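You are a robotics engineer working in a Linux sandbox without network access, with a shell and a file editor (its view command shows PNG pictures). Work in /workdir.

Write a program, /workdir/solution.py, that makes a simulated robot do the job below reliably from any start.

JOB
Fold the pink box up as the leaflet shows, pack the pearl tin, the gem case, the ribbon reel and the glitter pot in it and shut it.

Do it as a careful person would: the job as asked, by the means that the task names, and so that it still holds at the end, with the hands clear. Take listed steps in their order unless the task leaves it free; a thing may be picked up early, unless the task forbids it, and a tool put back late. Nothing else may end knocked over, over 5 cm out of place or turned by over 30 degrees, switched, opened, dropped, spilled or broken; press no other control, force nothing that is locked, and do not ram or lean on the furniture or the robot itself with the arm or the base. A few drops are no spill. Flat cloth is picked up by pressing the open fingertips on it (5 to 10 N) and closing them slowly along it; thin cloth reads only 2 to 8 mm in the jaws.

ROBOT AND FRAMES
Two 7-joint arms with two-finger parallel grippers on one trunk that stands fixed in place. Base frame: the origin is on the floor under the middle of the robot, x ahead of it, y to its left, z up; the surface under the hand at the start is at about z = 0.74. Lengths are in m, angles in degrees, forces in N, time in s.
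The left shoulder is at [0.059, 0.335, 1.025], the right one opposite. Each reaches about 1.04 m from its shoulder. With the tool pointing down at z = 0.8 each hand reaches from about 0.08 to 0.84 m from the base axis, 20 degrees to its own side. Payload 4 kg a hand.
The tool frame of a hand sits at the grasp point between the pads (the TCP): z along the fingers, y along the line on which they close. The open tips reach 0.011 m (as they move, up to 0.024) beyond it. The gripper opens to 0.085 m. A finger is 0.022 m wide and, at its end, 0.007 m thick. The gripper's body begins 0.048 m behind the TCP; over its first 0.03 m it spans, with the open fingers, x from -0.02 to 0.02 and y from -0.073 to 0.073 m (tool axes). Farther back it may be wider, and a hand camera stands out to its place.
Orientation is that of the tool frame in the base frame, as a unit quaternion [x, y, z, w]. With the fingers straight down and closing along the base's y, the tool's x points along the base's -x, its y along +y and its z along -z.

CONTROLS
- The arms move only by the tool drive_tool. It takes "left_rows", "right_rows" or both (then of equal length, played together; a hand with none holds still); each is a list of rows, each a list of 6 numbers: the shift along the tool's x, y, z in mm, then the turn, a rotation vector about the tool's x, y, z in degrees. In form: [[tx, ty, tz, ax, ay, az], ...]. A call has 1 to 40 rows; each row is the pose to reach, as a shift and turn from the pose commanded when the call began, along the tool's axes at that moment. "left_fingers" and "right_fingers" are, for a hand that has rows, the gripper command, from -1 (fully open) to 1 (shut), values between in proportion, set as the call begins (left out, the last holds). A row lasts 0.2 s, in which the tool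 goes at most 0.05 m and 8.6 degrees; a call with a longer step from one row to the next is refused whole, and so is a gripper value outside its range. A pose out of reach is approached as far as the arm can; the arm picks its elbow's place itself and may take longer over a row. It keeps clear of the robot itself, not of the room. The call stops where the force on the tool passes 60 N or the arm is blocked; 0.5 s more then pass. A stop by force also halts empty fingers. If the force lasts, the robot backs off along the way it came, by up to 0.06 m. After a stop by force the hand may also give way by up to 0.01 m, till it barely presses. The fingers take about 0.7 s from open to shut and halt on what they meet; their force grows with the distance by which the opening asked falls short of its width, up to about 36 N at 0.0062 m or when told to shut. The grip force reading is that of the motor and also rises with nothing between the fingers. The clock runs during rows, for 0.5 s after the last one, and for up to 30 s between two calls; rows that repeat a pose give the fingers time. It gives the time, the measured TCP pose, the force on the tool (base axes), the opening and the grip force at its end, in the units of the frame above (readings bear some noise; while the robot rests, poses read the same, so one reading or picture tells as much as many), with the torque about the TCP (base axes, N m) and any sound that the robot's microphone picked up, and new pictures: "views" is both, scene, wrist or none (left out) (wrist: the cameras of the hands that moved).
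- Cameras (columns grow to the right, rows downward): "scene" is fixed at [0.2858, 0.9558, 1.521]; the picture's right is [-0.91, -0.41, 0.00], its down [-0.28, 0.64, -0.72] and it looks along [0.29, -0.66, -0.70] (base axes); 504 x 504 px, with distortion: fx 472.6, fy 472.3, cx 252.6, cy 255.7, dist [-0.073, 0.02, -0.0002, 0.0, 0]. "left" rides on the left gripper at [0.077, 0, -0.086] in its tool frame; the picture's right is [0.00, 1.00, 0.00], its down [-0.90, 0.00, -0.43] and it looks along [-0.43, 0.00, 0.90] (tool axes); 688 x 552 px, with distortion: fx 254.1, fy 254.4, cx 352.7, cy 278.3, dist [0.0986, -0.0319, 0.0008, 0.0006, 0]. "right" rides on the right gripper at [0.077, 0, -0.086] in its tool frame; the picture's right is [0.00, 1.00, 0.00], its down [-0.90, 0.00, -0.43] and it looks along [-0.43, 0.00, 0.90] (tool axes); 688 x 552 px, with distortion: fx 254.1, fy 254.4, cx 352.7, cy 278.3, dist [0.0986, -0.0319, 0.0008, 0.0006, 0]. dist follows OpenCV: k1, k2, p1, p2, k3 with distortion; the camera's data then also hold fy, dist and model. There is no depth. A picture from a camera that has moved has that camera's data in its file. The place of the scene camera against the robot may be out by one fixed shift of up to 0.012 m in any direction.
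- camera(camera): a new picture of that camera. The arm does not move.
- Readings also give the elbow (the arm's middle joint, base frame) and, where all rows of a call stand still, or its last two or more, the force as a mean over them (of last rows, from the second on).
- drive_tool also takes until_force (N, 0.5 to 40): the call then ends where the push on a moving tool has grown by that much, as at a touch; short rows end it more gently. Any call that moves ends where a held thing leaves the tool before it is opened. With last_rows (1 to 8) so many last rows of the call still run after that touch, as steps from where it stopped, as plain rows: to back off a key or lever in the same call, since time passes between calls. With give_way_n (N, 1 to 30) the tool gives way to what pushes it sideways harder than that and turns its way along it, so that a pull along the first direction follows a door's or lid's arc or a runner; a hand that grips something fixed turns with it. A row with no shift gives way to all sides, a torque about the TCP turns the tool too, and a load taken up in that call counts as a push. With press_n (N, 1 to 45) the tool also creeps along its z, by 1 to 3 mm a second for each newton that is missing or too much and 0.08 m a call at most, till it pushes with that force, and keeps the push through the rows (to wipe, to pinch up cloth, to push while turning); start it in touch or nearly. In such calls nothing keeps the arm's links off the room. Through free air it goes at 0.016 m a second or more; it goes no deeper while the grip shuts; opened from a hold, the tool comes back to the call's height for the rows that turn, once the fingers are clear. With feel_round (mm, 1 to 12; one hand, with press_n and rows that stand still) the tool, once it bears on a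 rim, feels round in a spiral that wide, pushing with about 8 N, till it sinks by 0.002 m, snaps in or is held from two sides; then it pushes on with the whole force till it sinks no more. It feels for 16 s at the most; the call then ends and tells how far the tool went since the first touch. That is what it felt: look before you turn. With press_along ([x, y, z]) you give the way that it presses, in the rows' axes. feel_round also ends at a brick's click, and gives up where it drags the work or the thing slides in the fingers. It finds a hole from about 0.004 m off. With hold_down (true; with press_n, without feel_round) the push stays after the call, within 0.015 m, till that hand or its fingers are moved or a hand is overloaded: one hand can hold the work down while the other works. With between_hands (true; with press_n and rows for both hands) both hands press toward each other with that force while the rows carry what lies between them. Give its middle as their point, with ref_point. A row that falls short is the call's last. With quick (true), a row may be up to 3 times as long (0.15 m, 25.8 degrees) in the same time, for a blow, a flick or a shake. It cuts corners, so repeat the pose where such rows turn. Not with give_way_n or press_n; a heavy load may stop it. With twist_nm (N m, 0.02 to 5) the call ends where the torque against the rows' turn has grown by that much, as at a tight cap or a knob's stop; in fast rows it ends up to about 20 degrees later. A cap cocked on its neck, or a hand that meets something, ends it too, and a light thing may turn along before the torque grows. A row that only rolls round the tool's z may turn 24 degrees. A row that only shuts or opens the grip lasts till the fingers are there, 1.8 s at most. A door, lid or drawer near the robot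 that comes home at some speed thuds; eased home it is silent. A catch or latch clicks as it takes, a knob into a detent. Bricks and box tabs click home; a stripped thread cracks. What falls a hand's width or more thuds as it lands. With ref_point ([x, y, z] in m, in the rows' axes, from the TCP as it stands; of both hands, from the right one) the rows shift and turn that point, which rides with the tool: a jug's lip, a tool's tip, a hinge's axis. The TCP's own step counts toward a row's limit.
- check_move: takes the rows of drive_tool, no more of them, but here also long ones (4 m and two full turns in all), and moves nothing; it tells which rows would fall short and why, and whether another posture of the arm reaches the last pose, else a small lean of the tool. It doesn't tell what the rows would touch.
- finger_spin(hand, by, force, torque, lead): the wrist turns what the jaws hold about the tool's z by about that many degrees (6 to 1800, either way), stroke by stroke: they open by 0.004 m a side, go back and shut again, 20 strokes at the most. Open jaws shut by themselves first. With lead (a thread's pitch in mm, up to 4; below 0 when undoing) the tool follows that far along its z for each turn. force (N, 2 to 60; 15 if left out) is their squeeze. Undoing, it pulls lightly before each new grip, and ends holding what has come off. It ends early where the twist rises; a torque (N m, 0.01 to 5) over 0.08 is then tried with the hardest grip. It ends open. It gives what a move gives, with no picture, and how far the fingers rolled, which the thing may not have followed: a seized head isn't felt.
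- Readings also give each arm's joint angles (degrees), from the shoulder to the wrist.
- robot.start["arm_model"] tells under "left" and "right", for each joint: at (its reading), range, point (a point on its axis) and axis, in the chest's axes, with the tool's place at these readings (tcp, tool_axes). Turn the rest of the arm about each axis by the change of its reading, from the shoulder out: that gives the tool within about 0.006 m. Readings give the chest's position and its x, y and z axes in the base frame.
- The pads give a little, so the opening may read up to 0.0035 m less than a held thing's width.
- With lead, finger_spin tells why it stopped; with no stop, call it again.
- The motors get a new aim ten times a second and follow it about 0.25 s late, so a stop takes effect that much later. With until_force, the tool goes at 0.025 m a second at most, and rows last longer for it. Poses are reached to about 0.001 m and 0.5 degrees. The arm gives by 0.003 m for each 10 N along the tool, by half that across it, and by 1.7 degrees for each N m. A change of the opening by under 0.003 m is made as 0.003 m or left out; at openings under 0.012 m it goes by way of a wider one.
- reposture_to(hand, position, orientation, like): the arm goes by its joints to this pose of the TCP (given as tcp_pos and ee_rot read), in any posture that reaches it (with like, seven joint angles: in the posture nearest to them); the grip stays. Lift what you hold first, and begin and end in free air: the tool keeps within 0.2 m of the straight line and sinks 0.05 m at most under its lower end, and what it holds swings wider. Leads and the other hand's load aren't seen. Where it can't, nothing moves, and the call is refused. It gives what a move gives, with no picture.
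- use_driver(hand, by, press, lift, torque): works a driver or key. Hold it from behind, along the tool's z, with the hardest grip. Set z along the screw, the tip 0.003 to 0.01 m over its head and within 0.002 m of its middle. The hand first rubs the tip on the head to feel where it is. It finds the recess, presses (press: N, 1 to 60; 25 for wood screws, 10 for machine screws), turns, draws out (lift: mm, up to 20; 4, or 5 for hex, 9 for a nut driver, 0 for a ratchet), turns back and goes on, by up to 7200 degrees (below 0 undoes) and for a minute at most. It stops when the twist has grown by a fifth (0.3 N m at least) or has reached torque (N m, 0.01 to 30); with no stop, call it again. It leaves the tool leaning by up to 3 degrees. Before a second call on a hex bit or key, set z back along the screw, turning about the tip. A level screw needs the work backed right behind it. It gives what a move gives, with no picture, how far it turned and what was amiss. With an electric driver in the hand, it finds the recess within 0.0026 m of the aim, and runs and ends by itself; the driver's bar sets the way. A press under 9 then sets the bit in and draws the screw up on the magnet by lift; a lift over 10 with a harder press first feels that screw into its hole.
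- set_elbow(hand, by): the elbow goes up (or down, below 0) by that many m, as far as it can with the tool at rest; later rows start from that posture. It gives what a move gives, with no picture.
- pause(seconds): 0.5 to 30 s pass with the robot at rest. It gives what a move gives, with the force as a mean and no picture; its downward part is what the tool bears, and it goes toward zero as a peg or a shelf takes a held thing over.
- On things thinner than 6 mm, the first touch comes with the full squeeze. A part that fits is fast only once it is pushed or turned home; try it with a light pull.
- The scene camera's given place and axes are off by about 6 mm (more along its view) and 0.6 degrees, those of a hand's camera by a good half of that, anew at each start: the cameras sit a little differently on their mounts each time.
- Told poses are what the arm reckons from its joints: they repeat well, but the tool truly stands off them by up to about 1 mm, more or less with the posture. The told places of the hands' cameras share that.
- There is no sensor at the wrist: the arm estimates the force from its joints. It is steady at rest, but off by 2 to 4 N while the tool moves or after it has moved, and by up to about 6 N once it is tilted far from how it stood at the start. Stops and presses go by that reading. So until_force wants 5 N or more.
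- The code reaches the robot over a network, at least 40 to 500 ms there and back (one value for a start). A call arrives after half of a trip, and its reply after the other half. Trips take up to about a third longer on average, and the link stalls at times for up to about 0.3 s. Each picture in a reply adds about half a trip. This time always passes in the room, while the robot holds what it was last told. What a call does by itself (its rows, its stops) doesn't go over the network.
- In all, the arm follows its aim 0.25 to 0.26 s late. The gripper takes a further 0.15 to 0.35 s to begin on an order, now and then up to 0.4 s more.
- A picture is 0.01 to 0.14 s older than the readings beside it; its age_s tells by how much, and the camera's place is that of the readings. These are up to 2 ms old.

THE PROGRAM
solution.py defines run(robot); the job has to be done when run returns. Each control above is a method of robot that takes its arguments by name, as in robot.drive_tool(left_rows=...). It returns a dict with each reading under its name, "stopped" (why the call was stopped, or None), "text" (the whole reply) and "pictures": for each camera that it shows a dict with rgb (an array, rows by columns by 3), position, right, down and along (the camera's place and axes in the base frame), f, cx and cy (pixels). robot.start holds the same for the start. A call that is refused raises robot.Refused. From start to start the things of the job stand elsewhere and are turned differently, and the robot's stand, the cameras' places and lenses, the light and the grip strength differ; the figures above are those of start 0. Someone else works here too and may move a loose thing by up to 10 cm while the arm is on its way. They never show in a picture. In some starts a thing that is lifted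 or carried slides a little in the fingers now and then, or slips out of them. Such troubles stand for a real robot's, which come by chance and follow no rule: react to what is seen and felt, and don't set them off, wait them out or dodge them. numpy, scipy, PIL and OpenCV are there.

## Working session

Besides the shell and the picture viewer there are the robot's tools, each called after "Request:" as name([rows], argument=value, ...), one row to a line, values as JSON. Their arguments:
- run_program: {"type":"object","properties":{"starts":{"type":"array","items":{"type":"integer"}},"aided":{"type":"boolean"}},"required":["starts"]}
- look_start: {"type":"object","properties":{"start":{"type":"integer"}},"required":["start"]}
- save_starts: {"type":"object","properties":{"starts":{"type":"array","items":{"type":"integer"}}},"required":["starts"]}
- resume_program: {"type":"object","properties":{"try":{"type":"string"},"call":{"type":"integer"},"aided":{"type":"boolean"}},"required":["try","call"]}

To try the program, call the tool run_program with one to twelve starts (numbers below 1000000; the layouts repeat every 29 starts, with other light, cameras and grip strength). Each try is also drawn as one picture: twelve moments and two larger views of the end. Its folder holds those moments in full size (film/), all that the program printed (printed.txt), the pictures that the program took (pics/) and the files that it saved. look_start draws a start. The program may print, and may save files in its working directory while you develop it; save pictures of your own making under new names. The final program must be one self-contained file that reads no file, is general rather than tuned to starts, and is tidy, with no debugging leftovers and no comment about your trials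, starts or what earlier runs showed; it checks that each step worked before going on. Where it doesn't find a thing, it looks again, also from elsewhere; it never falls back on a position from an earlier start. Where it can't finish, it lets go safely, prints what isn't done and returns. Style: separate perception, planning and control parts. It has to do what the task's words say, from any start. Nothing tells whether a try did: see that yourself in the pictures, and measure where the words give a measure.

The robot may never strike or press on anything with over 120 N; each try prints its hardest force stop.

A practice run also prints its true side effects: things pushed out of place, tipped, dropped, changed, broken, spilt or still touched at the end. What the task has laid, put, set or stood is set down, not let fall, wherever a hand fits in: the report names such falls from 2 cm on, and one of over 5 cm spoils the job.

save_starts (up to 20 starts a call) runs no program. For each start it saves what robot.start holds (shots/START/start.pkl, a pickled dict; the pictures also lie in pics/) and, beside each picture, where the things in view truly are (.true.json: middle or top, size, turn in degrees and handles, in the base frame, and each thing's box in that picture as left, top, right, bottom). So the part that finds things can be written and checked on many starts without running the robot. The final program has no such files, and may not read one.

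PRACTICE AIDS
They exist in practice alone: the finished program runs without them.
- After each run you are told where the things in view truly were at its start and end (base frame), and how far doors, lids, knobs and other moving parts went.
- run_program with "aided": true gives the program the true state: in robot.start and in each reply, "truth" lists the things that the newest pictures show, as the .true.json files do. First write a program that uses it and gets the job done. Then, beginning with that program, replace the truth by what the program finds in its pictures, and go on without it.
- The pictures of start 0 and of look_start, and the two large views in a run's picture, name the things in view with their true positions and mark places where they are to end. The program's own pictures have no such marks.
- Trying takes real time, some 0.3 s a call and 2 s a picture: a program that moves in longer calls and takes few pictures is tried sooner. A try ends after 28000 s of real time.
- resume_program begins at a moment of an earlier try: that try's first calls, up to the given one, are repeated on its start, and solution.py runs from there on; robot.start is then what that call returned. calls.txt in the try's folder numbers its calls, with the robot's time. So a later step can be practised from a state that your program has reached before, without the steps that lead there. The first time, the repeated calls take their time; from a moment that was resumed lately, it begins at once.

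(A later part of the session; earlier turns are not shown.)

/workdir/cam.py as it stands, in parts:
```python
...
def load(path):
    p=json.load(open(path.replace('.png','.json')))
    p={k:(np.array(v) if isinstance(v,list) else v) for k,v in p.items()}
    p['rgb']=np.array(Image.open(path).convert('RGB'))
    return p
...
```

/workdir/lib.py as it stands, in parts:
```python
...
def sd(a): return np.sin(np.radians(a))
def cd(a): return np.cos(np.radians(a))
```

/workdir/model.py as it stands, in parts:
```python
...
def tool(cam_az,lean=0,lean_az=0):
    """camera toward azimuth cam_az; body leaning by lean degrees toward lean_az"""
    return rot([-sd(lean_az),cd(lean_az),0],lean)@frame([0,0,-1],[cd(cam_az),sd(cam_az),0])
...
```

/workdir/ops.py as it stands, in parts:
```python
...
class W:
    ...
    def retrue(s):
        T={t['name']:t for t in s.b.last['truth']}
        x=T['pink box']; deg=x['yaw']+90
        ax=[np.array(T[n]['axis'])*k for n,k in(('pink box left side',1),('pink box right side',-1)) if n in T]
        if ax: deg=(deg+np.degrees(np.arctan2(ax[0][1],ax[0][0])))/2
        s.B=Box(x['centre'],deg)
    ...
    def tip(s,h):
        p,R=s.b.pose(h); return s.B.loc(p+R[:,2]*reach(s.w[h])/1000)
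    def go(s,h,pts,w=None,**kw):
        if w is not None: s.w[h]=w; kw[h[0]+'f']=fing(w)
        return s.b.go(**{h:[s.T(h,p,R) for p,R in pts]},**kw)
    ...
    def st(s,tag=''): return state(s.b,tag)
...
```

```bash
cd /workdir && ls && cat lib.py && cat ops.py && cat solution.py
```

```text
__pycache__
cam.py
lib.py
model.py
ops.py
pics
runs
shots
solution.py
start0
summ.py
tmp
import numpy as np
from scipy.spatial.transform import Rotation as Rot, Slerp
np.set_printoptions(precision=4,suppress=True,linewidth=160)
def unit(v):
    v=np.asarray(v,float); return v/np.linalg.norm(v)
def frame(z,x):
    z=unit(z); x=np.asarray(x,float); x=unit(x-z*(x@z))
    return np.column_stack([x,np.cross(z,x),z])
def rot(axis,deg): return Rot.from_rotvec(unit(axis)*np.radians(deg)).as_matrix()
class Bot:
    def __init__(s,robot):
        s.r=robot; s.last=robot.start; s.cmd={}
        s.truth={}; s.verbose=False
        for h in('left','right'): s.sync(h)
        s.note(robot.start)
    def note(s,r):
        m=dict(s.last); m.update(r); s.last=m
        t=r.get('truth')
        if t:
            s.rawtruth=t
    def pose(s,h):
        return np.array(s.last[h+'_tcp_pos'],float),Rot.from_quat(s.last[h+'_ee_rot']).as_matrix()
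    def sync(s,h): s.cmd[h]=s.pose(h)
    def interp(s,a,b,n):
        rv=Rot.from_matrix(b[1]@a[1].T).as_rotvec()
        return [(a[0]+(b[0]-a[0])*t,Rot.from_rotvec(rv*t).as_matrix()@a[1]) for t in np.arange(1,n+1)/n]
    def nsteps(s,a,b,step,turn):
        ang=np.degrees(Rot.from_matrix(b[1]@a[1].T).magnitude())
        return max(1,int(np.ceil(max(np.linalg.norm(b[0]-a[0])/step,ang/turn)-1e-9)))
    def rows(s,h,poses):
        p0,R0=s.cmd[h]
        return [[float(v) for v in np.r_[R0.T@(p-p0)*1000,Rot.from_matrix(R0.T@R).as_rotvec(degrees=True)]] for p,R in poses]
    def go(s,left=None,right=None,step=.04,turn=8,lf=None,rf=None,views=None,show=False,**kw):
        paths={h:(v if isinstance(v,list) else [v]) for h,v in(('left',left),('right',right)) if v is not None}
        n=max(len(v) for v in paths.values())
        for v in paths.values(): v+= [v[-1]]*(n-len(v))
        out={h:[] for h in paths}; cur={h:s.cmd[h] for h in paths}
        for i in range(n):
            k=max(s.nsteps(cur[h],paths[h][i],step,turn) for h in paths)
            for h in paths:
                out[h]+=s.interp(cur[h],paths[h][i],k); cur[h]=paths[h][i]
        N=len(next(iter(out.values()))); i=0
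        while i<N:
            j=min(N,i+40)
            for h in out:
                for q in range(i,j):
                    if np.degrees(Rot.from_matrix(s.cmd[h][1].T@out[h][q][1]).magnitude())>170: j=q;break
            a=dict(kw)
            for h in out: a[h+'_rows']=s.rows(h,out[h][i:j])
            if i==0:
                if lf is not None: a['left_fingers']=lf
                if rf is not None: a['right_fingers']=rf
            if views and j==N: a['views']=views
            r=s.r.drive_tool(**a); s.note(r)
            for h in out: s.cmd[h]=out[h][j-1]
            if show: print(r['text'])
            if r['stopped'] or 'press_n' in kw:
                if r['stopped']: print('STOPPED',r['stopped'])
                for h in out: s.sync(h)
                if r['stopped']: break
            i=j
        for h in out:
            p,R=s.pose(h); e=p-s.cmd[h][0]
            ae=np.degrees(Rot.from_matrix(R.T@s.cmd[h][1]).magnitude())
            if s.verbose or np.linalg.norm(e)>.006 or ae>3: print(f"t={s.last['time']:.1f} {h} p={p} err={np.round(e*1000,1)} aerr={ae:.1f} F={s.last[h+'_ft_force']} w={s.last[h+'_grip_width']} q={np.round(s.last[h+'_joint angles']).astype(int)}")
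        return r
    def cam(s,c):
        r=s.r.camera(camera=c); s.note(r); return r['pictures'][c]
CAM_P=np.array([.077,0,-.086]); 
def cam_pose(pos,along,down):
    """tool pose such that the hand camera stands at pos and looks along"""
    C=frame(along,down)  # x=down, y=?, z=along
    T=frame([-.43,0,.903],[-.903,0,-.43])
    R=C@T.T
    return np.asarray(pos)-R@CAM_P,R
DOWN=frame([0,0,-1],[-1,0,0])
SHORT={'front wall':'FW','left side':'LS','right side':'RS','back wall':'BW','wall top':'WT','inner wall':'IW','left front ear':'LFE','right front ear':'RFE','left back ear':'LBE','right back ear':'RBE','lid':'LID','left lid wing':'LW','right lid wing':'RW','lid flap':'FL'}
def state(b,tag=''):
    T={t['name']:t for t in b.last.get('truth',[])}
    s=' '.join(f"{v}={T['pink box '+k]['now']:.0f}" for k,v in SHORT.items() if 'pink box '+k in T and abs(T['pink box '+k]['now'])>.5)
    x=T.get('pink box')
    print('##',tag,s,(x['centre'][:2],x['yaw']+90,x['tilt']) if x else None,'F',*[np.round(b.last[h+'_ft_force']).astype(int) for h in ('left','right')])
    return T
class Box:
    def __init__(s,c,deg):
        s.o=np.array([c[0],c[1],.74]); s.R=rot([0,0,1],deg); s.deg=deg
    def P(s,x,y,z): return s.o+s.R@np.array([x,y,z])/1000
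    def V(s,*v): return s.R@np.array(v,float)
    def tip(s,xyz,z,x,L=.024):
        R=s.R@frame(z,x); return s.P(*xyz)-R[:,2]*L,R
    def loc(s,p): return s.R.T@(np.asarray(p)-s.o)*1000
def truebox(b):
    x=[t for t in b.last['truth'] if t['name']=='pink box'][0]
    return Box(x['centre'],x['yaw']+90)
def sd(a): return np.sin(np.radians(a))
def cd(a): return np.cos(np.radians(a))
from lib import *
from model import tool,reach,touch,near,hand,gap
OTHER={'left':'right','right':'left'}
def fing(w): return 1-2*w/85
class W:
    def __init__(s,robot,B=None):
        s.b=Bot(robot); s.r=robot; s.B=B or truebox(s.b); s.w={h:round(s.b.last[h+'_grip_width']*1000) for h in OTHER}
    def retrue(s):
        T={t['name']:t for t in s.b.last['truth']}
        x=T['pink box']; deg=x['yaw']+90
        ax=[np.array(T[n]['axis'])*k for n,k in(('pink box left side',1),('pink box right side',-1)) if n in T]
        if ax: deg=(deg+np.degrees(np.arctan2(ax[0][1],ax[0][0])))/2
        s.B=Box(x['centre'],deg)
    def T(s,h,xyz,R,w=None):
        R=s.B.R@R; return s.B.P(*xyz)-R[:,2]*reach(s.w[h] if w is None else w)/1000,R
    def tip(s,h):
        p,R=s.b.pose(h); return s.B.loc(p+R[:,2]*reach(s.w[h])/1000)
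    def go(s,h,pts,w=None,**kw):
        if w is not None: s.w[h]=w; kw[h[0]+'f']=fing(w)
        return s.b.go(**{h:[s.T(h,p,R) for p,R in pts]},**kw)
    def up(s,h,z=130,**kw):
        p,R=s.b.cmd[h]; q=p.copy(); q[2]=max(p[2],.74+z/1000+.024); s.b.go(**{h:(q,R)},**kw)
    def hold(s,h,xy,R,w=0,n=35,z=4.5):
        s.go(h,[((*xy,90),R),((*xy,z+3),R)],w=w)
        s.b.go(**{h:[s.b.cmd[h]]*4},press_n=n,press_along=list(s.b.cmd[h][1].T@[0,0,-1]),hold_down=True)
    def release(s,h,z=110):
        s.b.sync(h); p,R=s.b.cmd[h]
        s.b.go(**{h:(p+[0,0,.04],R)},step=.02); s.b.sync(h); s.up(h,z)
    def wait(s,t):
        while t>0: s.b.note(s.r.pause(seconds=min(t,30))); t-=30
    def st(s,tag=''): return state(s.b,tag)
    def F(s,h): return s.B.R.T@np.array(s.b.last[h+'_ft_force'])
def spin(w):
    w.b.go(left=[(np.array([.45,.3,1.0]),tool(a)) for a in(180,270,360)],right=[(np.array([.45,-.15,1.0]),tool(a)) for a in(180,90,0)],lf=1,rf=1)
    w.w={'left':0,'right':0}
def side(w,s,top=135,dwell=30):
    P='left' if s>0 else 'right'; H=OTHER[P]; N='LS' if s>0 else 'RS'
    R0=tool(0)
    w.go(P,[((0,s*160,110),R0)])
    w.hold(H,(0,-s*35),tool(0,17,-s*90))
    w.go(P,[((0,s*148,15),R0),((0,s*146,-.6),R0)],step=.03)
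    def arc(a,d=10): return (0,s*(86.5+(48.5-d)*cd(a)+5),-.6+(48.5-d*.6)*sd(a)),R0
    w.go(P,[arc(0)],step=.004); w.st('edge')
    w.go(P,[arc(a) for a in range(4,53,4)]); w.st('lift')
    w.go(P,[((0,s*150,38),R0),((0,s*150,10),tool(0,10,s*90))],step=.02); w.st('free')
    R=tool(0,20,s*90)
    path=[((0,s*130,10),R)]+[(touch({N:a},N,(0,s*122),R),R) for a in list(range(60,top,10))+[top]]
    w.go(P,path,step=.02); w.st('over')
    w.wait(dwell); w.st('dwelt')
    w.go(P,path[::-1][1:-1]+[((0,s*140,30),R),((0,s*150,110),R0)],step=.02); w.st('free')
    w.release(H)

from model import frames,slide
def angles(w):
    return {v:t['now'] for t in w.b.last['truth'] for k,v in SHORT.items() if t['name']=='pink box '+k}
def earpath(s,e,sa,R,top,r=40,z=7):
    """e=-1 front, +1 back"""
    S='LS' if s>0 else 'RS'; N=S[0]+('F' if e<0 else 'B')+'E'; out=[]
    for a in list(range(0,top,15))+[top]:
        A={S:sa,N:a}; Rp,tp=frames(A)[N]
        p=Rp@np.array([e*(68.2+r),s*92,0])+tp; p[2]=z
        n=-Rp[:,2]; nh=unit(n*[1,1,0])
        out.append(slide(A,N,p,nh,R))
    return out
def ear(w,s,e,top=165,dwell=10,sa=None):
    P='left' if s>0 else 'right'; H=OTHER[P]
    sa=sa or angles(w)['LS' if s>0 else 'RS']
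    R=tool(0,0,-s*90)
    path=earpath(s,e,sa,R,top)
    print(np.round(path[0]),np.round(path[-1]))
    st=path[0]+[0,s*8,0]
    w.go(P,[((st[0],st[1],110),R)])
    w.hold(H,(-e*35,-s*35),tool(0,17,-s*90),n=25)
    w.go(P,[(st,R)]+[(p,R) for p in path],step=.02); w.st('over')
    w.wait(dwell)
    w.go(P,[(p,R) for p in path[::-1][1:5]]+[(path[-6]+[0,0,100],R)],step=.02); w.st('free')
    w.release(H)
def shove(w,h,c,deg,at=(0,0),n=10):
    R=tool(0)
    w.hold(h,at,R,w=70,n=n,z=3)
    B2=Box(c,deg); p0,R0=w.b.cmd[h]
    D=B2.R@w.B.R.T
    w.b.go(**{h:(B2.o+D@(p0-w.B.o),D@R0)},step=.015,turn=5,press_n=n,press_along=[0,0,1])
    w.st('shoved'); w.release(h); w.retrue(); w.go(h,[(w.tip(h),R)],w=0)
import sys; sys.path.insert(0,'/workdir')
from ops import *
def run(robot):
    w=W(robot); w.retrue()
    w.go('right',[((0,-200,130),tool(0))])
    shove(w,'left',(.48,.17),-8)
    ear(w,-1,-1,155,2); w.retrue()
    ear(w,1,-1,155,2); w.retrue()
    w.b.go(left=[w.T('left',(40,60,120),tool(0,15,0))]*2,right=[w.T('right',(-150,-100,120),tool(90)),w.T('right',(-190,0,60),tool(180))],lf=fing(60)); w.w['left']=60
    w.hold('left',(35,0),tool(0,20,0),w=60,z=5)
    w.b.cam('right'); w.st()
```

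```bash
cd /workdir && cat model.py && cat cam.py && ls runs && cat runs/015_start9/calls.txt | tail -35
```

```text
"""offline geometry: box panels and gripper, mm, box frame"""
import numpy as np, cv2
from scipy.spatial import cKDTree, ConvexHull
from lib import rot,frame,unit,sd,cd
def mir(p): return p+[(x,-y) for x,y in p[::-1]]
SIDE=[(-68.2,86.5),(68.2,86.5),(68.2,135),(-68.2,135)]
FE=[(-68.2,89.3),(-68.2,133.3),(-106.5,133.3),(-126.5,123.5),(-126.5,89.3)]
BE=[(68.2,89.3),(122.3,89.3),(122.3,123.5),(104,133.3),(68.2,133.3)]
WING=[(126,82),(245.5,82),(231,122),(170,122),(150,112),(139,104),(132,97),(127.5,89)]
def fl(p): return [(x,-y) for x,y in p[::-1]]
# name: parent, hinge point, axis, outline
PAN={'base':(None,None,None,mir([(-71.5,86.5),(71.5,86.5)])),
 'LS':('base',(0,86.5),(1,0,0),SIDE),'RS':('base',(0,-86.5),(-1,0,0),fl(SIDE)),
 'LFE':('LS',(-68.2,0),(0,1,0),FE),'RFE':('RS',(-68.2,0),(0,1,0),fl(FE)),
 'LBE':('LS',(68.2,0),(0,-1,0),BE),'RBE':('RS',(68.2,0),(0,-1,0),fl(BE)),
 'FW':('base',(-71.5,0),(0,1,0),mir([(-119.6,87.3),(-71.5,87.3)])),
 'WT':('FW',(-119.6,0),(0,1,0),mir([(-126.2,84),(-119.6,84)])),
 'IW':('WT',(-126.2,0),(0,1,0),mir([(-171.5,29.5),(-174.3,31.5),(-174.3,63.5),(-171.5,65.5),(-171.5,81),(-126.2,84)])),
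 'BW':('base',(71.5,0),(0,-1,0),mir([(71.5,87.3),(119.5,87.3)])),
 'LID':('BW',(119.5,0),(0,-1,0),mir([(119.5,83),(252.7,83)])),
 'LW':('LID',(0,82),(1,0,0),WING),'RW':('LID',(0,-82),(-1,0,0),fl(WING)),
 'FL':('LID',(252.7,0),(0,-1,0),mir([(252.7,77),(292,65)]))}
def frames(A):
    F={'base':(np.eye(3),np.array([0,0,1.5]))}
    for n,(par,h,ax,_) in PAN.items():
        if par is None: continue
        Rp,tp=F[par]; R=rot(ax,A.get(n,0)); h=np.array([*h,0.])
        F[n]=(Rp@R,Rp@(h-R@h)+tp)
    return F
def polydist(P,poly):
    a=np.array(poly,float); b=np.roll(a,-1,0); d=b-a
    t=np.clip(((P[:,None]-a)*d).sum(2)/(d*d).sum(1),0,1)
    D=np.linalg.norm(P[:,None]-a-t[...,None]*d,axis=2).min(1)
    c=((a[:,1]>P[:,None,1])!=(b[:,1]>P[:,None,1]))&(P[:,None,0]<a[:,0]+(P[:,None,1]-a[:,1])*d[:,0]/np.where(d[:,1]==0,1,d[:,1]))
    return np.where(c.sum(1)%2==1,-D,D)
def pandist(pts,A,names=None):
    F=frames(A); out={}
    for n in names or PAN:
        R,t=F[n]; q=(pts-t)@R
        a=polydist(q[:,:2],PAN[n][3]); z=np.abs(q[:,2])-1.5
        out[n]=float((np.hypot(np.maximum(a,0),np.maximum(z,0))+np.minimum(np.maximum(a,z),0)).min())
    return out
def reach(w): return -32.9+np.sqrt(57.15**2-(w/2-5.7)**2)
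def hullpts(V,s):
    V=np.array(V,float); out=[]
    for tri in ConvexHull(V).simplices:
        a,b,c=V[tri]; n=int(max(np.linalg.norm(a-b),np.linalg.norm(a-c),np.linalg.norm(b-c))/s)+1
        for i in range(n+1):
            for j in range(n+1-i): out.append(a+(b-a)*i/n+(c-a)*j/n)
    out=np.array(out); _,i=np.unique(np.round(out/s*1.5),axis=0,return_index=True)
    return np.vstack([out[i],V])
def bx(x,y,z): return [(a,b,c) for a in x for b in y for c in z]
_c={}
def grip(w):
    w=round(w)
    if w in _c: return _c[w]
    r=reach(w); h=w/2-(1 if w==0 else 0); P=[]
    P.append(hullpts(bx((-11,11),(h,h+6.3),(r-37.5,r)),2))
    P.append(hullpts([(s*x,h+y,r-d) for s in(-1,1) for x,y,d in((7,6.3,6.5),(7,10.5,6.5),(7,13,12),(7,13,42),(7,6.3,42))],2))
    P.append(hullpts([(s*x,h+y,r-d) for s in(-1,1) for x,y,d in((13.5,14,41),(13.5,33,48),(13.5,33,56),(13.5,22,58),(13.5,1,50),(13.5,1,41))],2))
    t=w/85; a=np.array([h+27,r-53]); b=np.array([58+9*t,-68-24*t])
    P.append(hullpts([(x,p[0]+6*cd(k),p[1]+6*sd(k)) for x in(-17,17) for p in(a,b) for k in range(0,360,45)],4))
    P.append(hullpts([(x,p[0]+6*cd(k),p[1]+6*sd(k)) for x in(-19.5,19.5) for p in((h+7,r-46),(12.7,-80)) for k in range(0,360,45)],4))
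    P=np.vstack(P); P=np.vstack([P,P*[1,-1,1]])
    O=[hullpts(bx((-20,20),(-20,20),(-48,-60))+bx((-20,20),(-43,43),(-75,-100)),6),
       hullpts([(38*cd(k),38*sd(k),z) for k in range(0,360,30) for z in(-90,-165)],8),
       hullpts([(46*cd(k),46*sd(k),z) for k in range(0,360,30) for z in(-165,-340)],12),
       hullpts(bx((-53,-28),(-19,19),(-105,-146)),6),
       hullpts(bx((60,100),(-20,20),(-78,-118)),6),
       hullpts(bx((40,82),(-45,45),(-160,-205)),8)]
    _c[w]=np.vstack([P]+O); return _c[w]
def hand(tip,R,w=0): return (grip(w)-[0,0,reach(w)])@R.T+np.asarray(tip,float)
def gap(a,b): return cKDTree(a).query(b)[0].min()
def near(pts,A,lim=8):
    low=pts[pts[:,2]<260]
    d={k:round(v,1) for k,v in pandist(low,A).items() if v<lim}
    if pts[:,2].min()<lim: d['table']=round(pts[:,2].min(),1)
    return d
def draw(A,hands,size=420,sc=.85,c=(30,0,110)):
    F=frames(A); ims=[]
    for ex,ey in(((1,0,0),(0,0,-1)),((0,-1,0),(0,0,-1)),((1,0,0),(0,-1,0))):
        im=np.full((size,size,3),255,np.uint8); M=np.array([ex,ey],float)*sc
        f=lambda p:np.round((p-c)@M.T+size/2).astype(np.int32)
        for H,col in zip(hands,((0,0,255),(0,150,0))):
            u=f(H); u=u[((u>=0)&(u<size)).all(1)]; im[u[:,1],u[:,0]]=col
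        for n in PAN:
            R,t=F[n]; cv2.polylines(im,[f(np.c_[PAN[n][3],np.zeros(len(PAN[n][3]))]@R.T+t)],True,(255,0,80),1)
        ims.append(im)
    return np.hstack(ims)
def tool(cam_az,lean=0,lean_az=0):
    """camera toward azimuth cam_az; body leaning by lean degrees toward lean_az"""
    return rot([-sd(lean_az),cd(lean_az),0],lean)@frame([0,0,-1],[cd(cam_az),sd(cam_az),0])
def touch(A,name,uv,R,w=0,side=-1):
    """tip place so that the hand just touches the panel's outer face, tip centre over flat point uv"""
    Rp,tp=frames(A)[name]; n=Rp[:,2]*side
    tip=Rp@np.array([*uv,0])+tp
    q=(hand(tip,R,w)-tp)@Rp; ins=polydist(q[:,:2],PAN[name][3])<=0
    if not ins.any(): return tip
    return tip+n*(1.5-(q[ins,2]*side).min())

def slide(A,name,p,u,R,w=0,far=60):
    """least shift of the tip from p along u that keeps the hand on the outer side of the panel"""
    Rp,tp=frames(A)[name]; H=hand(p,R,w); H=H[np.linalg.norm(H-p,axis=1)<130]
    q=(H-tp)@Rp; v=np.asarray(u)@Rp
    d=(-1.5-q[:,2])/v[2]; hit=q[:,:2]+d[:,None]*v[:2]
    ok=(polydist(hit,PAN[name][3])<=0)&(d<far)
    return p+np.asarray(u)*d[ok].max()
import numpy as np, cv2, json, pickle
from PIL import Image
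def load(path):
    p=json.load(open(path.replace('.png','.json')))
    p={k:(np.array(v) if isinstance(v,list) else v) for k,v in p.items()}
    p['rgb']=np.array(Image.open(path).convert('RGB'))
    return p
def K(p): return np.array([[p['f'],0,p['cx']],[0,p.get('fy',p['f']),p['cy']],[0,0,1.]])
def Rm(p): return np.array([p['right'],p['down'],p['along']],float)
def proj(p,X):
    X=np.asarray(X,float); sh=X.shape[:-1]
    c=(X.reshape(-1,3)-p['position'])@Rm(p).T
    x=c[:,0]/c[:,2]; y=c[:,1]/c[:,2]
    k1,k2,p1,p2,k3=p['dist']; r=x*x+y*y; g=1+k1*r+k2*r*r+k3*r**3
    xd=x*g+2*p1*x*y+p2*(r+2*x*x); yd=y*g+p1*(r+2*y*y)+2*p2*x*y
    u=np.stack([p['f']*xd+p['cx'],p['fy']*yd+p['cy']],-1)
    u[(c[:,2]<=0)|(r>3.2)]=-1000
    return u.reshape(sh+(2,))
def ray(p,uv):
    uv=np.asarray(uv,float).reshape(-1,1,2)
    n=cv2.undistortPoints(uv,K(p),np.asarray(p['dist'],float)).reshape(-1,2)
    return np.c_[n,np.ones(len(n))]@Rm(p)
def onz(p,uv,z):
    d=ray(p,uv); t=(z-p['position'][2])/d[:,2]
    return p['position']+d*t[:,None]
def plane(p,o,ex,ey,xr,yr,res):
    xs=np.arange(xr[0],xr[1],res); ys=np.arange(yr[0],yr[1],res)
    X=np.asarray(o)+xs[None,:,None]*np.asarray(ex)+ys[:,None,None]*np.asarray(ey)
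    u=proj(p,X).astype(np.float32)
    return cv2.remap(p['rgb'],u[...,0],u[...,1],cv2.INTER_CUBIC)
003_start0
004_start8
005_start0
006_start0
007_start0
008_start0
009_start0
010_start0
011_start0
012_start9
013_start9
014_start9
015_start9
25 172.2 s pause
26 202.9 s pause
27 206.9 s drive_tool
28 208.0 s drive_tool
29 209.4 s drive_tool
30 209.8 s camera
31 210.2 s camera
32 211.9 s drive_tool
33 214.2 s drive_tool
34 215.7 s drive_tool
35 217.9 s drive_tool
36 219.1 s drive_tool
37 220.4 s drive_tool
38 221.9 s drive_tool
39 223.5 s drive_tool
40 225.5 s drive_tool
41 227.2 s drive_tool
42 231.6 s drive_tool
43 234.3 s pause
44 237.1 s drive_tool
45 238.3 s drive_tool
46 239.6 s drive_tool
47 241.5 s drive_tool
48 243.8 s drive_tool
49 245.4 s drive_tool
50 249.8 s drive_tool
51 252.5 s pause
52 255.5 s drive_tool
53 256.6 s drive_tool
54 258.1 s drive_tool
55 263.5 s drive_tool
56 264.7 s drive_tool
57 266.5 s drive_tool
58 268.6 s drive_tool
59 268.9 s camera
```

```bash
cd /workdir && ls runs/015_start9 runs/015_start9/* | head -60; ls tmp | head -50; cat summ.py
```

```text
runs/015_start9/calls.txt
runs/015_start9/film.png
runs/015_start9/printed.txt
runs/015_start9/solution.py

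runs/015_start9:
calls.txt
film
film.png
pics
printed.txt
solution.py

runs/015_start9/film:
00_210s.png
01_210s.png
02_222s.png
03_222s.png
04_234s.png
05_234s.png
06_250s.png
07_250s.png
08_264s.png
09_264s.png
10_269s.png
11_269s.png

runs/015_start9/pics:
044_left.json
044_left.png
076_right.json
076_right.png
a.png
b.png
sc.png
import json,pickle,numpy as np
for s in range(29):
    d=pickle.load(open(f'shots/{s}/start.pkl','rb'))
    T={}
    for c in ('scene','left','right'):
        for t in json.load(open(f'shots/{s}/pics/000_{c}.true.json'))['things']: T[t['name']]=t
    b=T['pink box']
    its=[n for n in ('pearl tin','gem case','ribbon reel','glitter pot') if n in T]
    c=np.mean([T[n]['centre'] for n in its],0)
    print(s,b['centre'],b['size'][:2],'dir',b['yaw']+90,'tray',np.round(c[:2],3),T[its[0]]['yaw'],len(its), 'L',d['left_tcp_pos'],'R',d['right_tcp_pos'], np.round(d['pictures']['scene']['position'],2),[n for n in T if not n.startswith('pink') and n not in ('pearl tin','gem case','ribbon reel','glitter pot','supplies tray')])
```

View /workdir/start0/pics/000_scene.png

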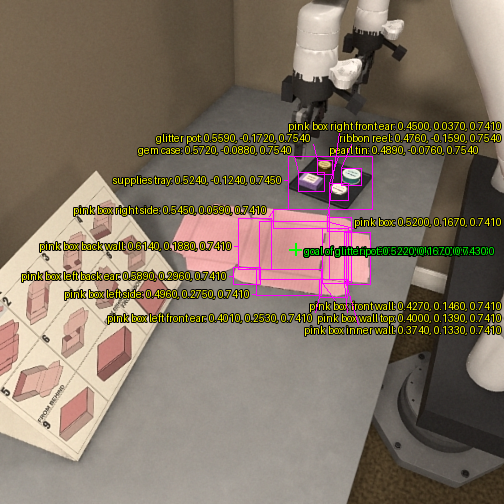

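View /workdir/runs/015_start9/pics/076_right.png

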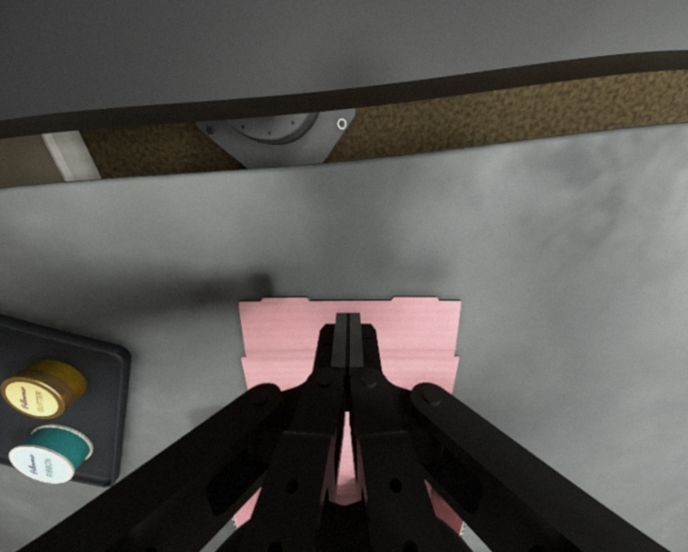

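```bash
cd /workdir && cat runs/015_start9/printed.txt | tail -20; python summ.py; python -c "
import json
d=json.load(open('shots/9/pics/000_scene.true.json'))
for t in d['things']: print(t)
print({k:v for k,v in d.items() if k!='things'})"
```

```text
## shoved LS=80 RS=64 LFE=-1 LBE=-1 ([0.457, 0.179], -5.0, 0) F [-5  2 10] [0 0 1]
[-108. -120.    7.] [-38. -62.   7.]
## over LS=80 RS=91 LFE=-1 RFE=166 LBE=-1 ([0.458, 0.179], -5.0, 0) F [-5  3 26] [-2 -1  0]
## free LS=80 RS=79 LFE=-1 RFE=94 LBE=-1 ([0.458, 0.179], -5.0, 0) F [-5  3 26] [ 0 -1  0]
t=238.3 left p=[0.4967 0.2178 0.795 ] err=[ -0.5   0.2 -10.8] aerr=0.3 F=[-0.9, 3.0, -1.0] w=0.0 q=[-10  41 -18 105  -8  36   7]
[-108.  108.    7.] [-38.  58.   7.]
## over LS=93 RS=79 LFE=159 RFE=94 LBE=-1 ([0.459, 0.181], -5.0, 0) F [-2  0  5] [-5 -8 24]
## free LS=81 RS=79 LFE=90 RFE=94 LBE=-1 ([0.46, 0.182], -5.0, 0) F [-1  0  1] [-4 -6 24]
t=256.6 right p=[0.49   0.1346 0.7877] err=[ -1.2  -1.5 -17.4] aerr=1.0 F=[-0.9, -2.4, -1.1] w=0.0 q=[ 31  53 -21  79   8  37 -52]
##  LS=81 RS=79 LFE=90 RFE=94 LBE=-1 ([0.459, 0.18], -5.0, 0) F [-10   2  33] [-1 -1 -1]
0 [0.52, 0.167, 0.741] [0.173, 0.143] dir 13.0 tray [ 0.524 -0.124] -8.0 4 L [0.5128, 0.1796, 1.0357] R [0.5031, -0.2052, 0.9945] [0.29 0.96 1.52] []
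1 [0.53, 0.141, 0.741] [0.173, 0.143] dir 78.0 tray [ 0.587 -0.188] 71.0 4 L [0.4997, 0.2132, 0.997] R [0.4874, -0.2402, 1.0044] [0.23 0.95 1.48] []
2 [0.565, 0.209, 0.742] [0.173, 0.143] dir -38.0 tray [ 0.523 -0.079] -68.0 4 L [0.4897, 0.2362, 1.0068] R [0.4412, -0.1303, 1.0641] [-0.11 -0.21  1.42] []
3 [0.473, 0.016, 0.741] [0.173, 0.143] dir 4.0 tray [ 0.444 -0.242] 172.0 4 L [0.3754, 0.0171, 1.0577] R [0.5012, -0.3774, 1.0387] [0.1  0.79 1.55] []
4 [0.52, 0.155, 0.741] [0.173, 0.143] dir -32.0 tray [ 0.388 -0.125] -52.0 4 L [0.5142, 0.1755, 1.0411] R [0.4624, -0.286, 1.0591] [0.33 0.83 1.65] []
5 [0.474, 0.222, 0.741] [0.173, 0.143] dir -32.0 tray [ 0.381 -0.066] -56.0 4 L [0.4786, 0.2573, 1.0158] R [0.5109, -0.185, 1.0379] [0.04 0.87 1.49] []
6 [0.459, 0.12, 0.741] [0.173, 0.143] dir -9.0 tray [ 0.456 -0.157] 137.0 4 L [0.5315, 0.1117, 1.0055] R [0.5514, -0.2991, 0.9794] [0.18 0.79 1.54] []
7 [0.381, 0.155, 0.741] [0.173, 0.143] dir 12.0 tray [ 0.471 -0.166] 160.0 4 L [0.5271, 0.1326, 1.023] R [0.4688, -0.2747, 1.0426] [-0.17 -0.23  1.55] []
8 [0.498, 0.17, 0.741] [0.173, 0.143] dir 125.0 tray [ 0.484 -0.136] 0.0 4 L [0.5197, 0.1593, 1.0386] R [0.495, -0.2242, 1.0567] [0.21 0.81 1.4 ] []
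9 [0.382, 0.194, 0.741] [0.173, 0.143] dir -4.0 tray [ 0.353 -0.096] 153.0 4 L [0.491, 0.2325, 1.006] R [0.5011, -0.2108, 1.0178] [0.22 1.05 1.44] []
10 [0.401, 0.259, 0.741] [0.173, 0.143] dir 9.0 tray [ 0.404 -0.051] -130.0 4 L [0.4704, 0.2723, 1.0387] R [0.538, -0.0791, 0.9754] [0.24 1.   1.6 ] []
11 [0.508, 0.093, 0.741] [0.173, 0.143] dir -30.0 tray [ 0.463 -0.193] 21.0 4 L [0.4487, 0.0998, 1.0456] R [0.4534, -0.2994, 1.0813] [0.11 0.93 1.42] []
12 [0.414, 0.136, 0.741] [0.173, 0.143] dir -20.0 tray [ 0.467 -0.155] -117.0 4 L [0.5126, 0.1801, 1.0404] R [0.4577, -0.2944, 1.046] [-0.01 -0.44  1.5 ] []
13 [0.527, 0.104, 0.741] [0.173, 0.143] dir 24.0 tray [ 0.526 -0.196] -152.0 4 L [0.5198, 0.1603, 1.0343] R [0.4575, -0.2934, 1.0786] [0.23 0.85 1.55] []
14 [0.478, 0.159, 0.741] [0.173, 0.143] dir -2.0 tray [ 0.45  -0.086] -104.0 4 L [0.502, 0.2086, 1.0139] R [0.4207, -0.185, 1.0784] [0.3  0.92 1.61] []
15 [0.532, 0.23, 0.741] [0.173, 0.143] dir -16.0 tray [ 0.424 -0.078] -80.0 4 L [0.5192, 0.3519, 0.9988] R [0.5199, -0.1583, 0.9976] [0.26 0.8  1.71] []
16 [0.494, 0.212, 0.741] [0.173, 0.143] dir 120.0 tray [ 0.458 -0.138] 10.0 4 L [0.4936, 0.2272, 1.0528] R [0.4974, -0.219, 1.0514] [0.14 0.76 1.69] []
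17 [0.4, 0.143, 0.741] [0.173, 0.143] dir 3.0 tray [ 0.354 -0.12 ] -89.0 4 L [0.4411, 0.128, 1.0662] R [0.5128, -0.1798, 1.0443] [-0.02 -0.23  1.67] []
18 [0.456, 0.265, 0.741] [0.173, 0.143] dir 51.0 tray [ 0.377 -0.015] -85.0 4 L [0.4997, 0.3255, 1.0165] R [0.4497, -0.0982, 1.0577] [0.25 1.14 1.56] []
19 [0.432, 0.195, 0.741] [0.173, 0.143] dir -30.0 tray [ 0.322 -0.122] 16.0 4 L [0.506, 0.1981, 1.0271] R [0.5207, -0.1549, 0.9811] [0.3  0.94 1.54] []
20 [0.524, 0.235, 0.741] [0.173, 0.143] dir -46.0 tray [ 0.485 -0.116] 121.0 4 L [0.505, 0.2026, 0.9888] R [0.4377, -0.1414, 1.067] [0.26 0.99 1.43] []
21 [0.442, 0.052, 0.742] [0.173, 0.143] dir 118.0 tray [ 0.362 -0.204] -120.0 4 L [0.53, 0.1174, 1.001] R [0.4499, -0.3832, 1.0596] [0.13 0.82 1.41] []
22 [0.374, 0.134, 0.741] [0.173, 0.143] dir -12.0 tray [ 0.448 -0.24 ] 89.0 4 L [0.4443, 0.1182, 1.0366] R [0.4765, -0.2618, 1.0402] [0.25 0.92 1.54] []
23 [0.5, 0.104, 0.741] [0.173, 0.143] dir -20.0 tray [ 0.428 -0.193] 31.0 4 L [0.4459, 0.1114, 1.0643] R [0.4902, -0.235, 0.984] [-0.    0.89  1.44] []
24 [0.571, 0.126, 0.741] [0.173, 0.143] dir 130.0 tray [ 0.477 -0.215] -110.0 4 L [0.4349, 0.1488, 1.0561] R [0.5081, -0.2826, 1.0046] [0.05 1.28 2.19] []
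25 [0.46, 0.168, 0.741] [0.173, 0.143] dir 143.0 tray [ 0.452 -0.172] -12.0 4 L [0.5069, 0.1951, 1.0] R [0.4689, -0.275, 1.076] [-0.03  0.85  1.41] []
26 [0.412, 0.062, 0.741] [0.173, 0.143] dir -13.0 tray [ 0.306 -0.198] -171.0 4 L [0.4562, 0.0562, 1.0074] R [0.4312, -0.3313, 1.0548] [-0.34  1.34  2.07] []
27 [0.419, 0.163, 0.741] [0.173, 0.143] dir -27.0 tray [ 0.436 -0.199] 165.0 4 L [0.4467, 0.1074, 1.0677] R [0.4842, -0.327, 0.9987] [0.13 0.78 1.57] []
28 [0.489, 0.061, 0.741] [0.173, 0.143] dir -31.0 tray [ 0.348 -0.188] -170.0 4 L [0.4436, 0.1245, 1.0497] R [0.4942, -0.386, 1.0032] [-0.19  0.96  2.29] []
{'name': 'pink box', 'centre': [0.382, 0.194, 0.741], 'size': [0.173, 0.143, 0.003], 'yaw': -94.0, 'tilt': 0, 'foot_top_z': [0.74, 0.743], 'box': [277, 269, 351, 323]}
{'name': 'pearl tin', 'centre': [0.371, -0.152, 0.754], 'size': [0.05, 0.05, 0.02], 'yaw': 153.0, 'tilt': 0, 'foot_top_z': [0.744, 0.764], 'box': [339, 223, 355, 235]}
{'name': 'pink box inside', 'top': [0.383, 0.194, 0.743], 'size': [0.146, 0.106], 'yaw': -94.0}
{'name': 'gem case', 'centre': [0.296, -0.114, 0.754], 'size': [0.056, 0.04, 0.02], 'yaw': 153.0, 'tilt': 0, 'foot_top_z': [0.744, 0.764], 'box': [356, 232, 380, 248]}
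{'name': 'ribbon reel', 'centre': [0.409, -0.078, 0.754], 'size': [0.05, 0.05, 0.02], 'yaw': 153.0, 'tilt': 0, 'foot_top_z': [0.744, 0.764], 'box': [321, 231, 338, 245]}
{'name': 'glitter pot', 'centre': [0.335, -0.039, 0.754], 'size': [0.042, 0.042, 0.02], 'yaw': 153.0, 'tilt': 0, 'foot_top_z': [0.744, 0.764], 'box': [344, 243, 359, 256]}
{'name': 'pink box back wall', 'centre': [0.477, 0.187, 0.741], 'moves': 'turns', 'axis': [-0.07, -1.0, 0.0], 'pivot': [0.453, 0.189, 0.741], 'now': -0.0, 'shut_open': [90.0, 0.0], 'box': [259, 265, 302, 306]}
{'name': 'pink box left back ear', 'centre': [0.484, 0.298, 0.741], 'handles': [[0.504, 0.287, 0.741]], 'moves': 'turns', 'axis': [-0.07, -1.0, 0.0], 'pivot': [0.457, 0.3, 0.741], 'now': 0.0, 'shut_open': [90.0, 0.0], 'box': [253, 301, 278, 317]}
{'name': 'pink box lid', 'centre': [0.567, 0.181, 0.741], 'moves': 'turns', 'axis': [-0.07, -1.0, 0.0], 'pivot': [0.501, 0.186, 0.741], 'now': 0.0, 'shut_open': [90.0, 0.0], 'box': [215, 254, 285, 300]}
{'name': 'pink box left lid wing', 'centre': [0.577, 0.281, 0.741], 'handles': [[0.589, 0.294, 0.741]], 'moves': 'turns', 'axis': [1.0, -0.07, 0.0], 'pivot': [0.573, 0.263, 0.741], 'now': 0.0, 'shut_open': [90.0, 0.0], 'box': [215, 285, 259, 303]}
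{'name': 'pink box left side', 'centre': [0.389, 0.304, 0.741], 'moves': 'turns', 'axis': [1.0, -0.07, 0.0], 'pivot': [0.387, 0.28, 0.741], 'now': 0.0, 'shut_open': [90.0, 0.0], 'box': [270, 306, 331, 336]}
{'name': 'pink box right back ear', 'centre': [0.469, 0.077, 0.741], 'handles': [[0.49, 0.08, 0.741]], 'moves': 'turns', 'axis': [-0.07, -1.0, 0.0], 'pivot': [0.442, 0.078, 0.741], 'now': 0.0, 'shut_open': [90.0, 0.0], 'box': [285, 258, 308, 269]}
{'name': 'pink box right lid wing', 'centre': [0.564, 0.081, 0.741], 'handles': [[0.574, 0.066, 0.741]], 'moves': 'turns', 'axis': [-1.0, 0.07, 0.0], 'pivot': [0.562, 0.099, 0.741], 'now': 0.0, 'shut_open': [90.0, 0.0], 'box': [247, 250, 284, 265]}
{'name': 'pink box lid flap', 'centre': [0.653, 0.175, 0.741], 'handles': [[0.666, 0.174, 0.741]], 'moves': 'turns', 'axis': [-0.07, -1.0, 0.0], 'pivot': [0.634, 0.177, 0.741], 'now': 0.0, 'shut_open': [90.0, 0.0], 'box': [207, 254, 242, 284]}
{'name': 'pink box right side', 'centre': [0.374, 0.083, 0.741], 'moves': 'turns', 'axis': [-1.0, 0.07, 0.0], 'pivot': [0.376, 0.107, 0.741], 'now': 0.0, 'shut_open': [90.0, 0.0], 'box': [303, 261, 355, 283]}
{'name': 'supplies tray', 'centre': [0.353, -0.096, 0.745], 'size': [0.18, 0.18, 0.01], 'yaw': 153.0, 'tilt': 0, 'foot_top_z': [0.74, 0.75], 'box': [309, 221, 388, 265]}
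{'time_s': 0.0}
```

```bash
cd /workdir && cat > solution.py <<'EOF'
import sys; sys.path.insert(0,'/workdir')
from ops import *
def run(robot):
    w=W(robot); w.retrue(); w.w['left']=60
    P='right'; R0=tool(180)
    w.go(P,[((-192,0,15),R0),((-190,0,-.6),R0)],step=.03)
    def arc(a): 
        r=92-a/45*4
        return (-71.5-r*cd(a)-11,0,-.6+(r+2)*sd(a)),R0
    w.go(P,[arc(0)],step=.004); w.st('edge')
    w.go(P,[arc(a) for a in range(3,22,3)]); w.st('lift')
    w.go(P,[arc(a) for a in range(24,46,3)]); w.st('lift')
    w.go(P,[((-190,0,60),R0),((-195,0,12),tool(180,15,180))],step=.02); w.st('free')
    print(w.tip(P))
EOF
```

```text
(no output)
```

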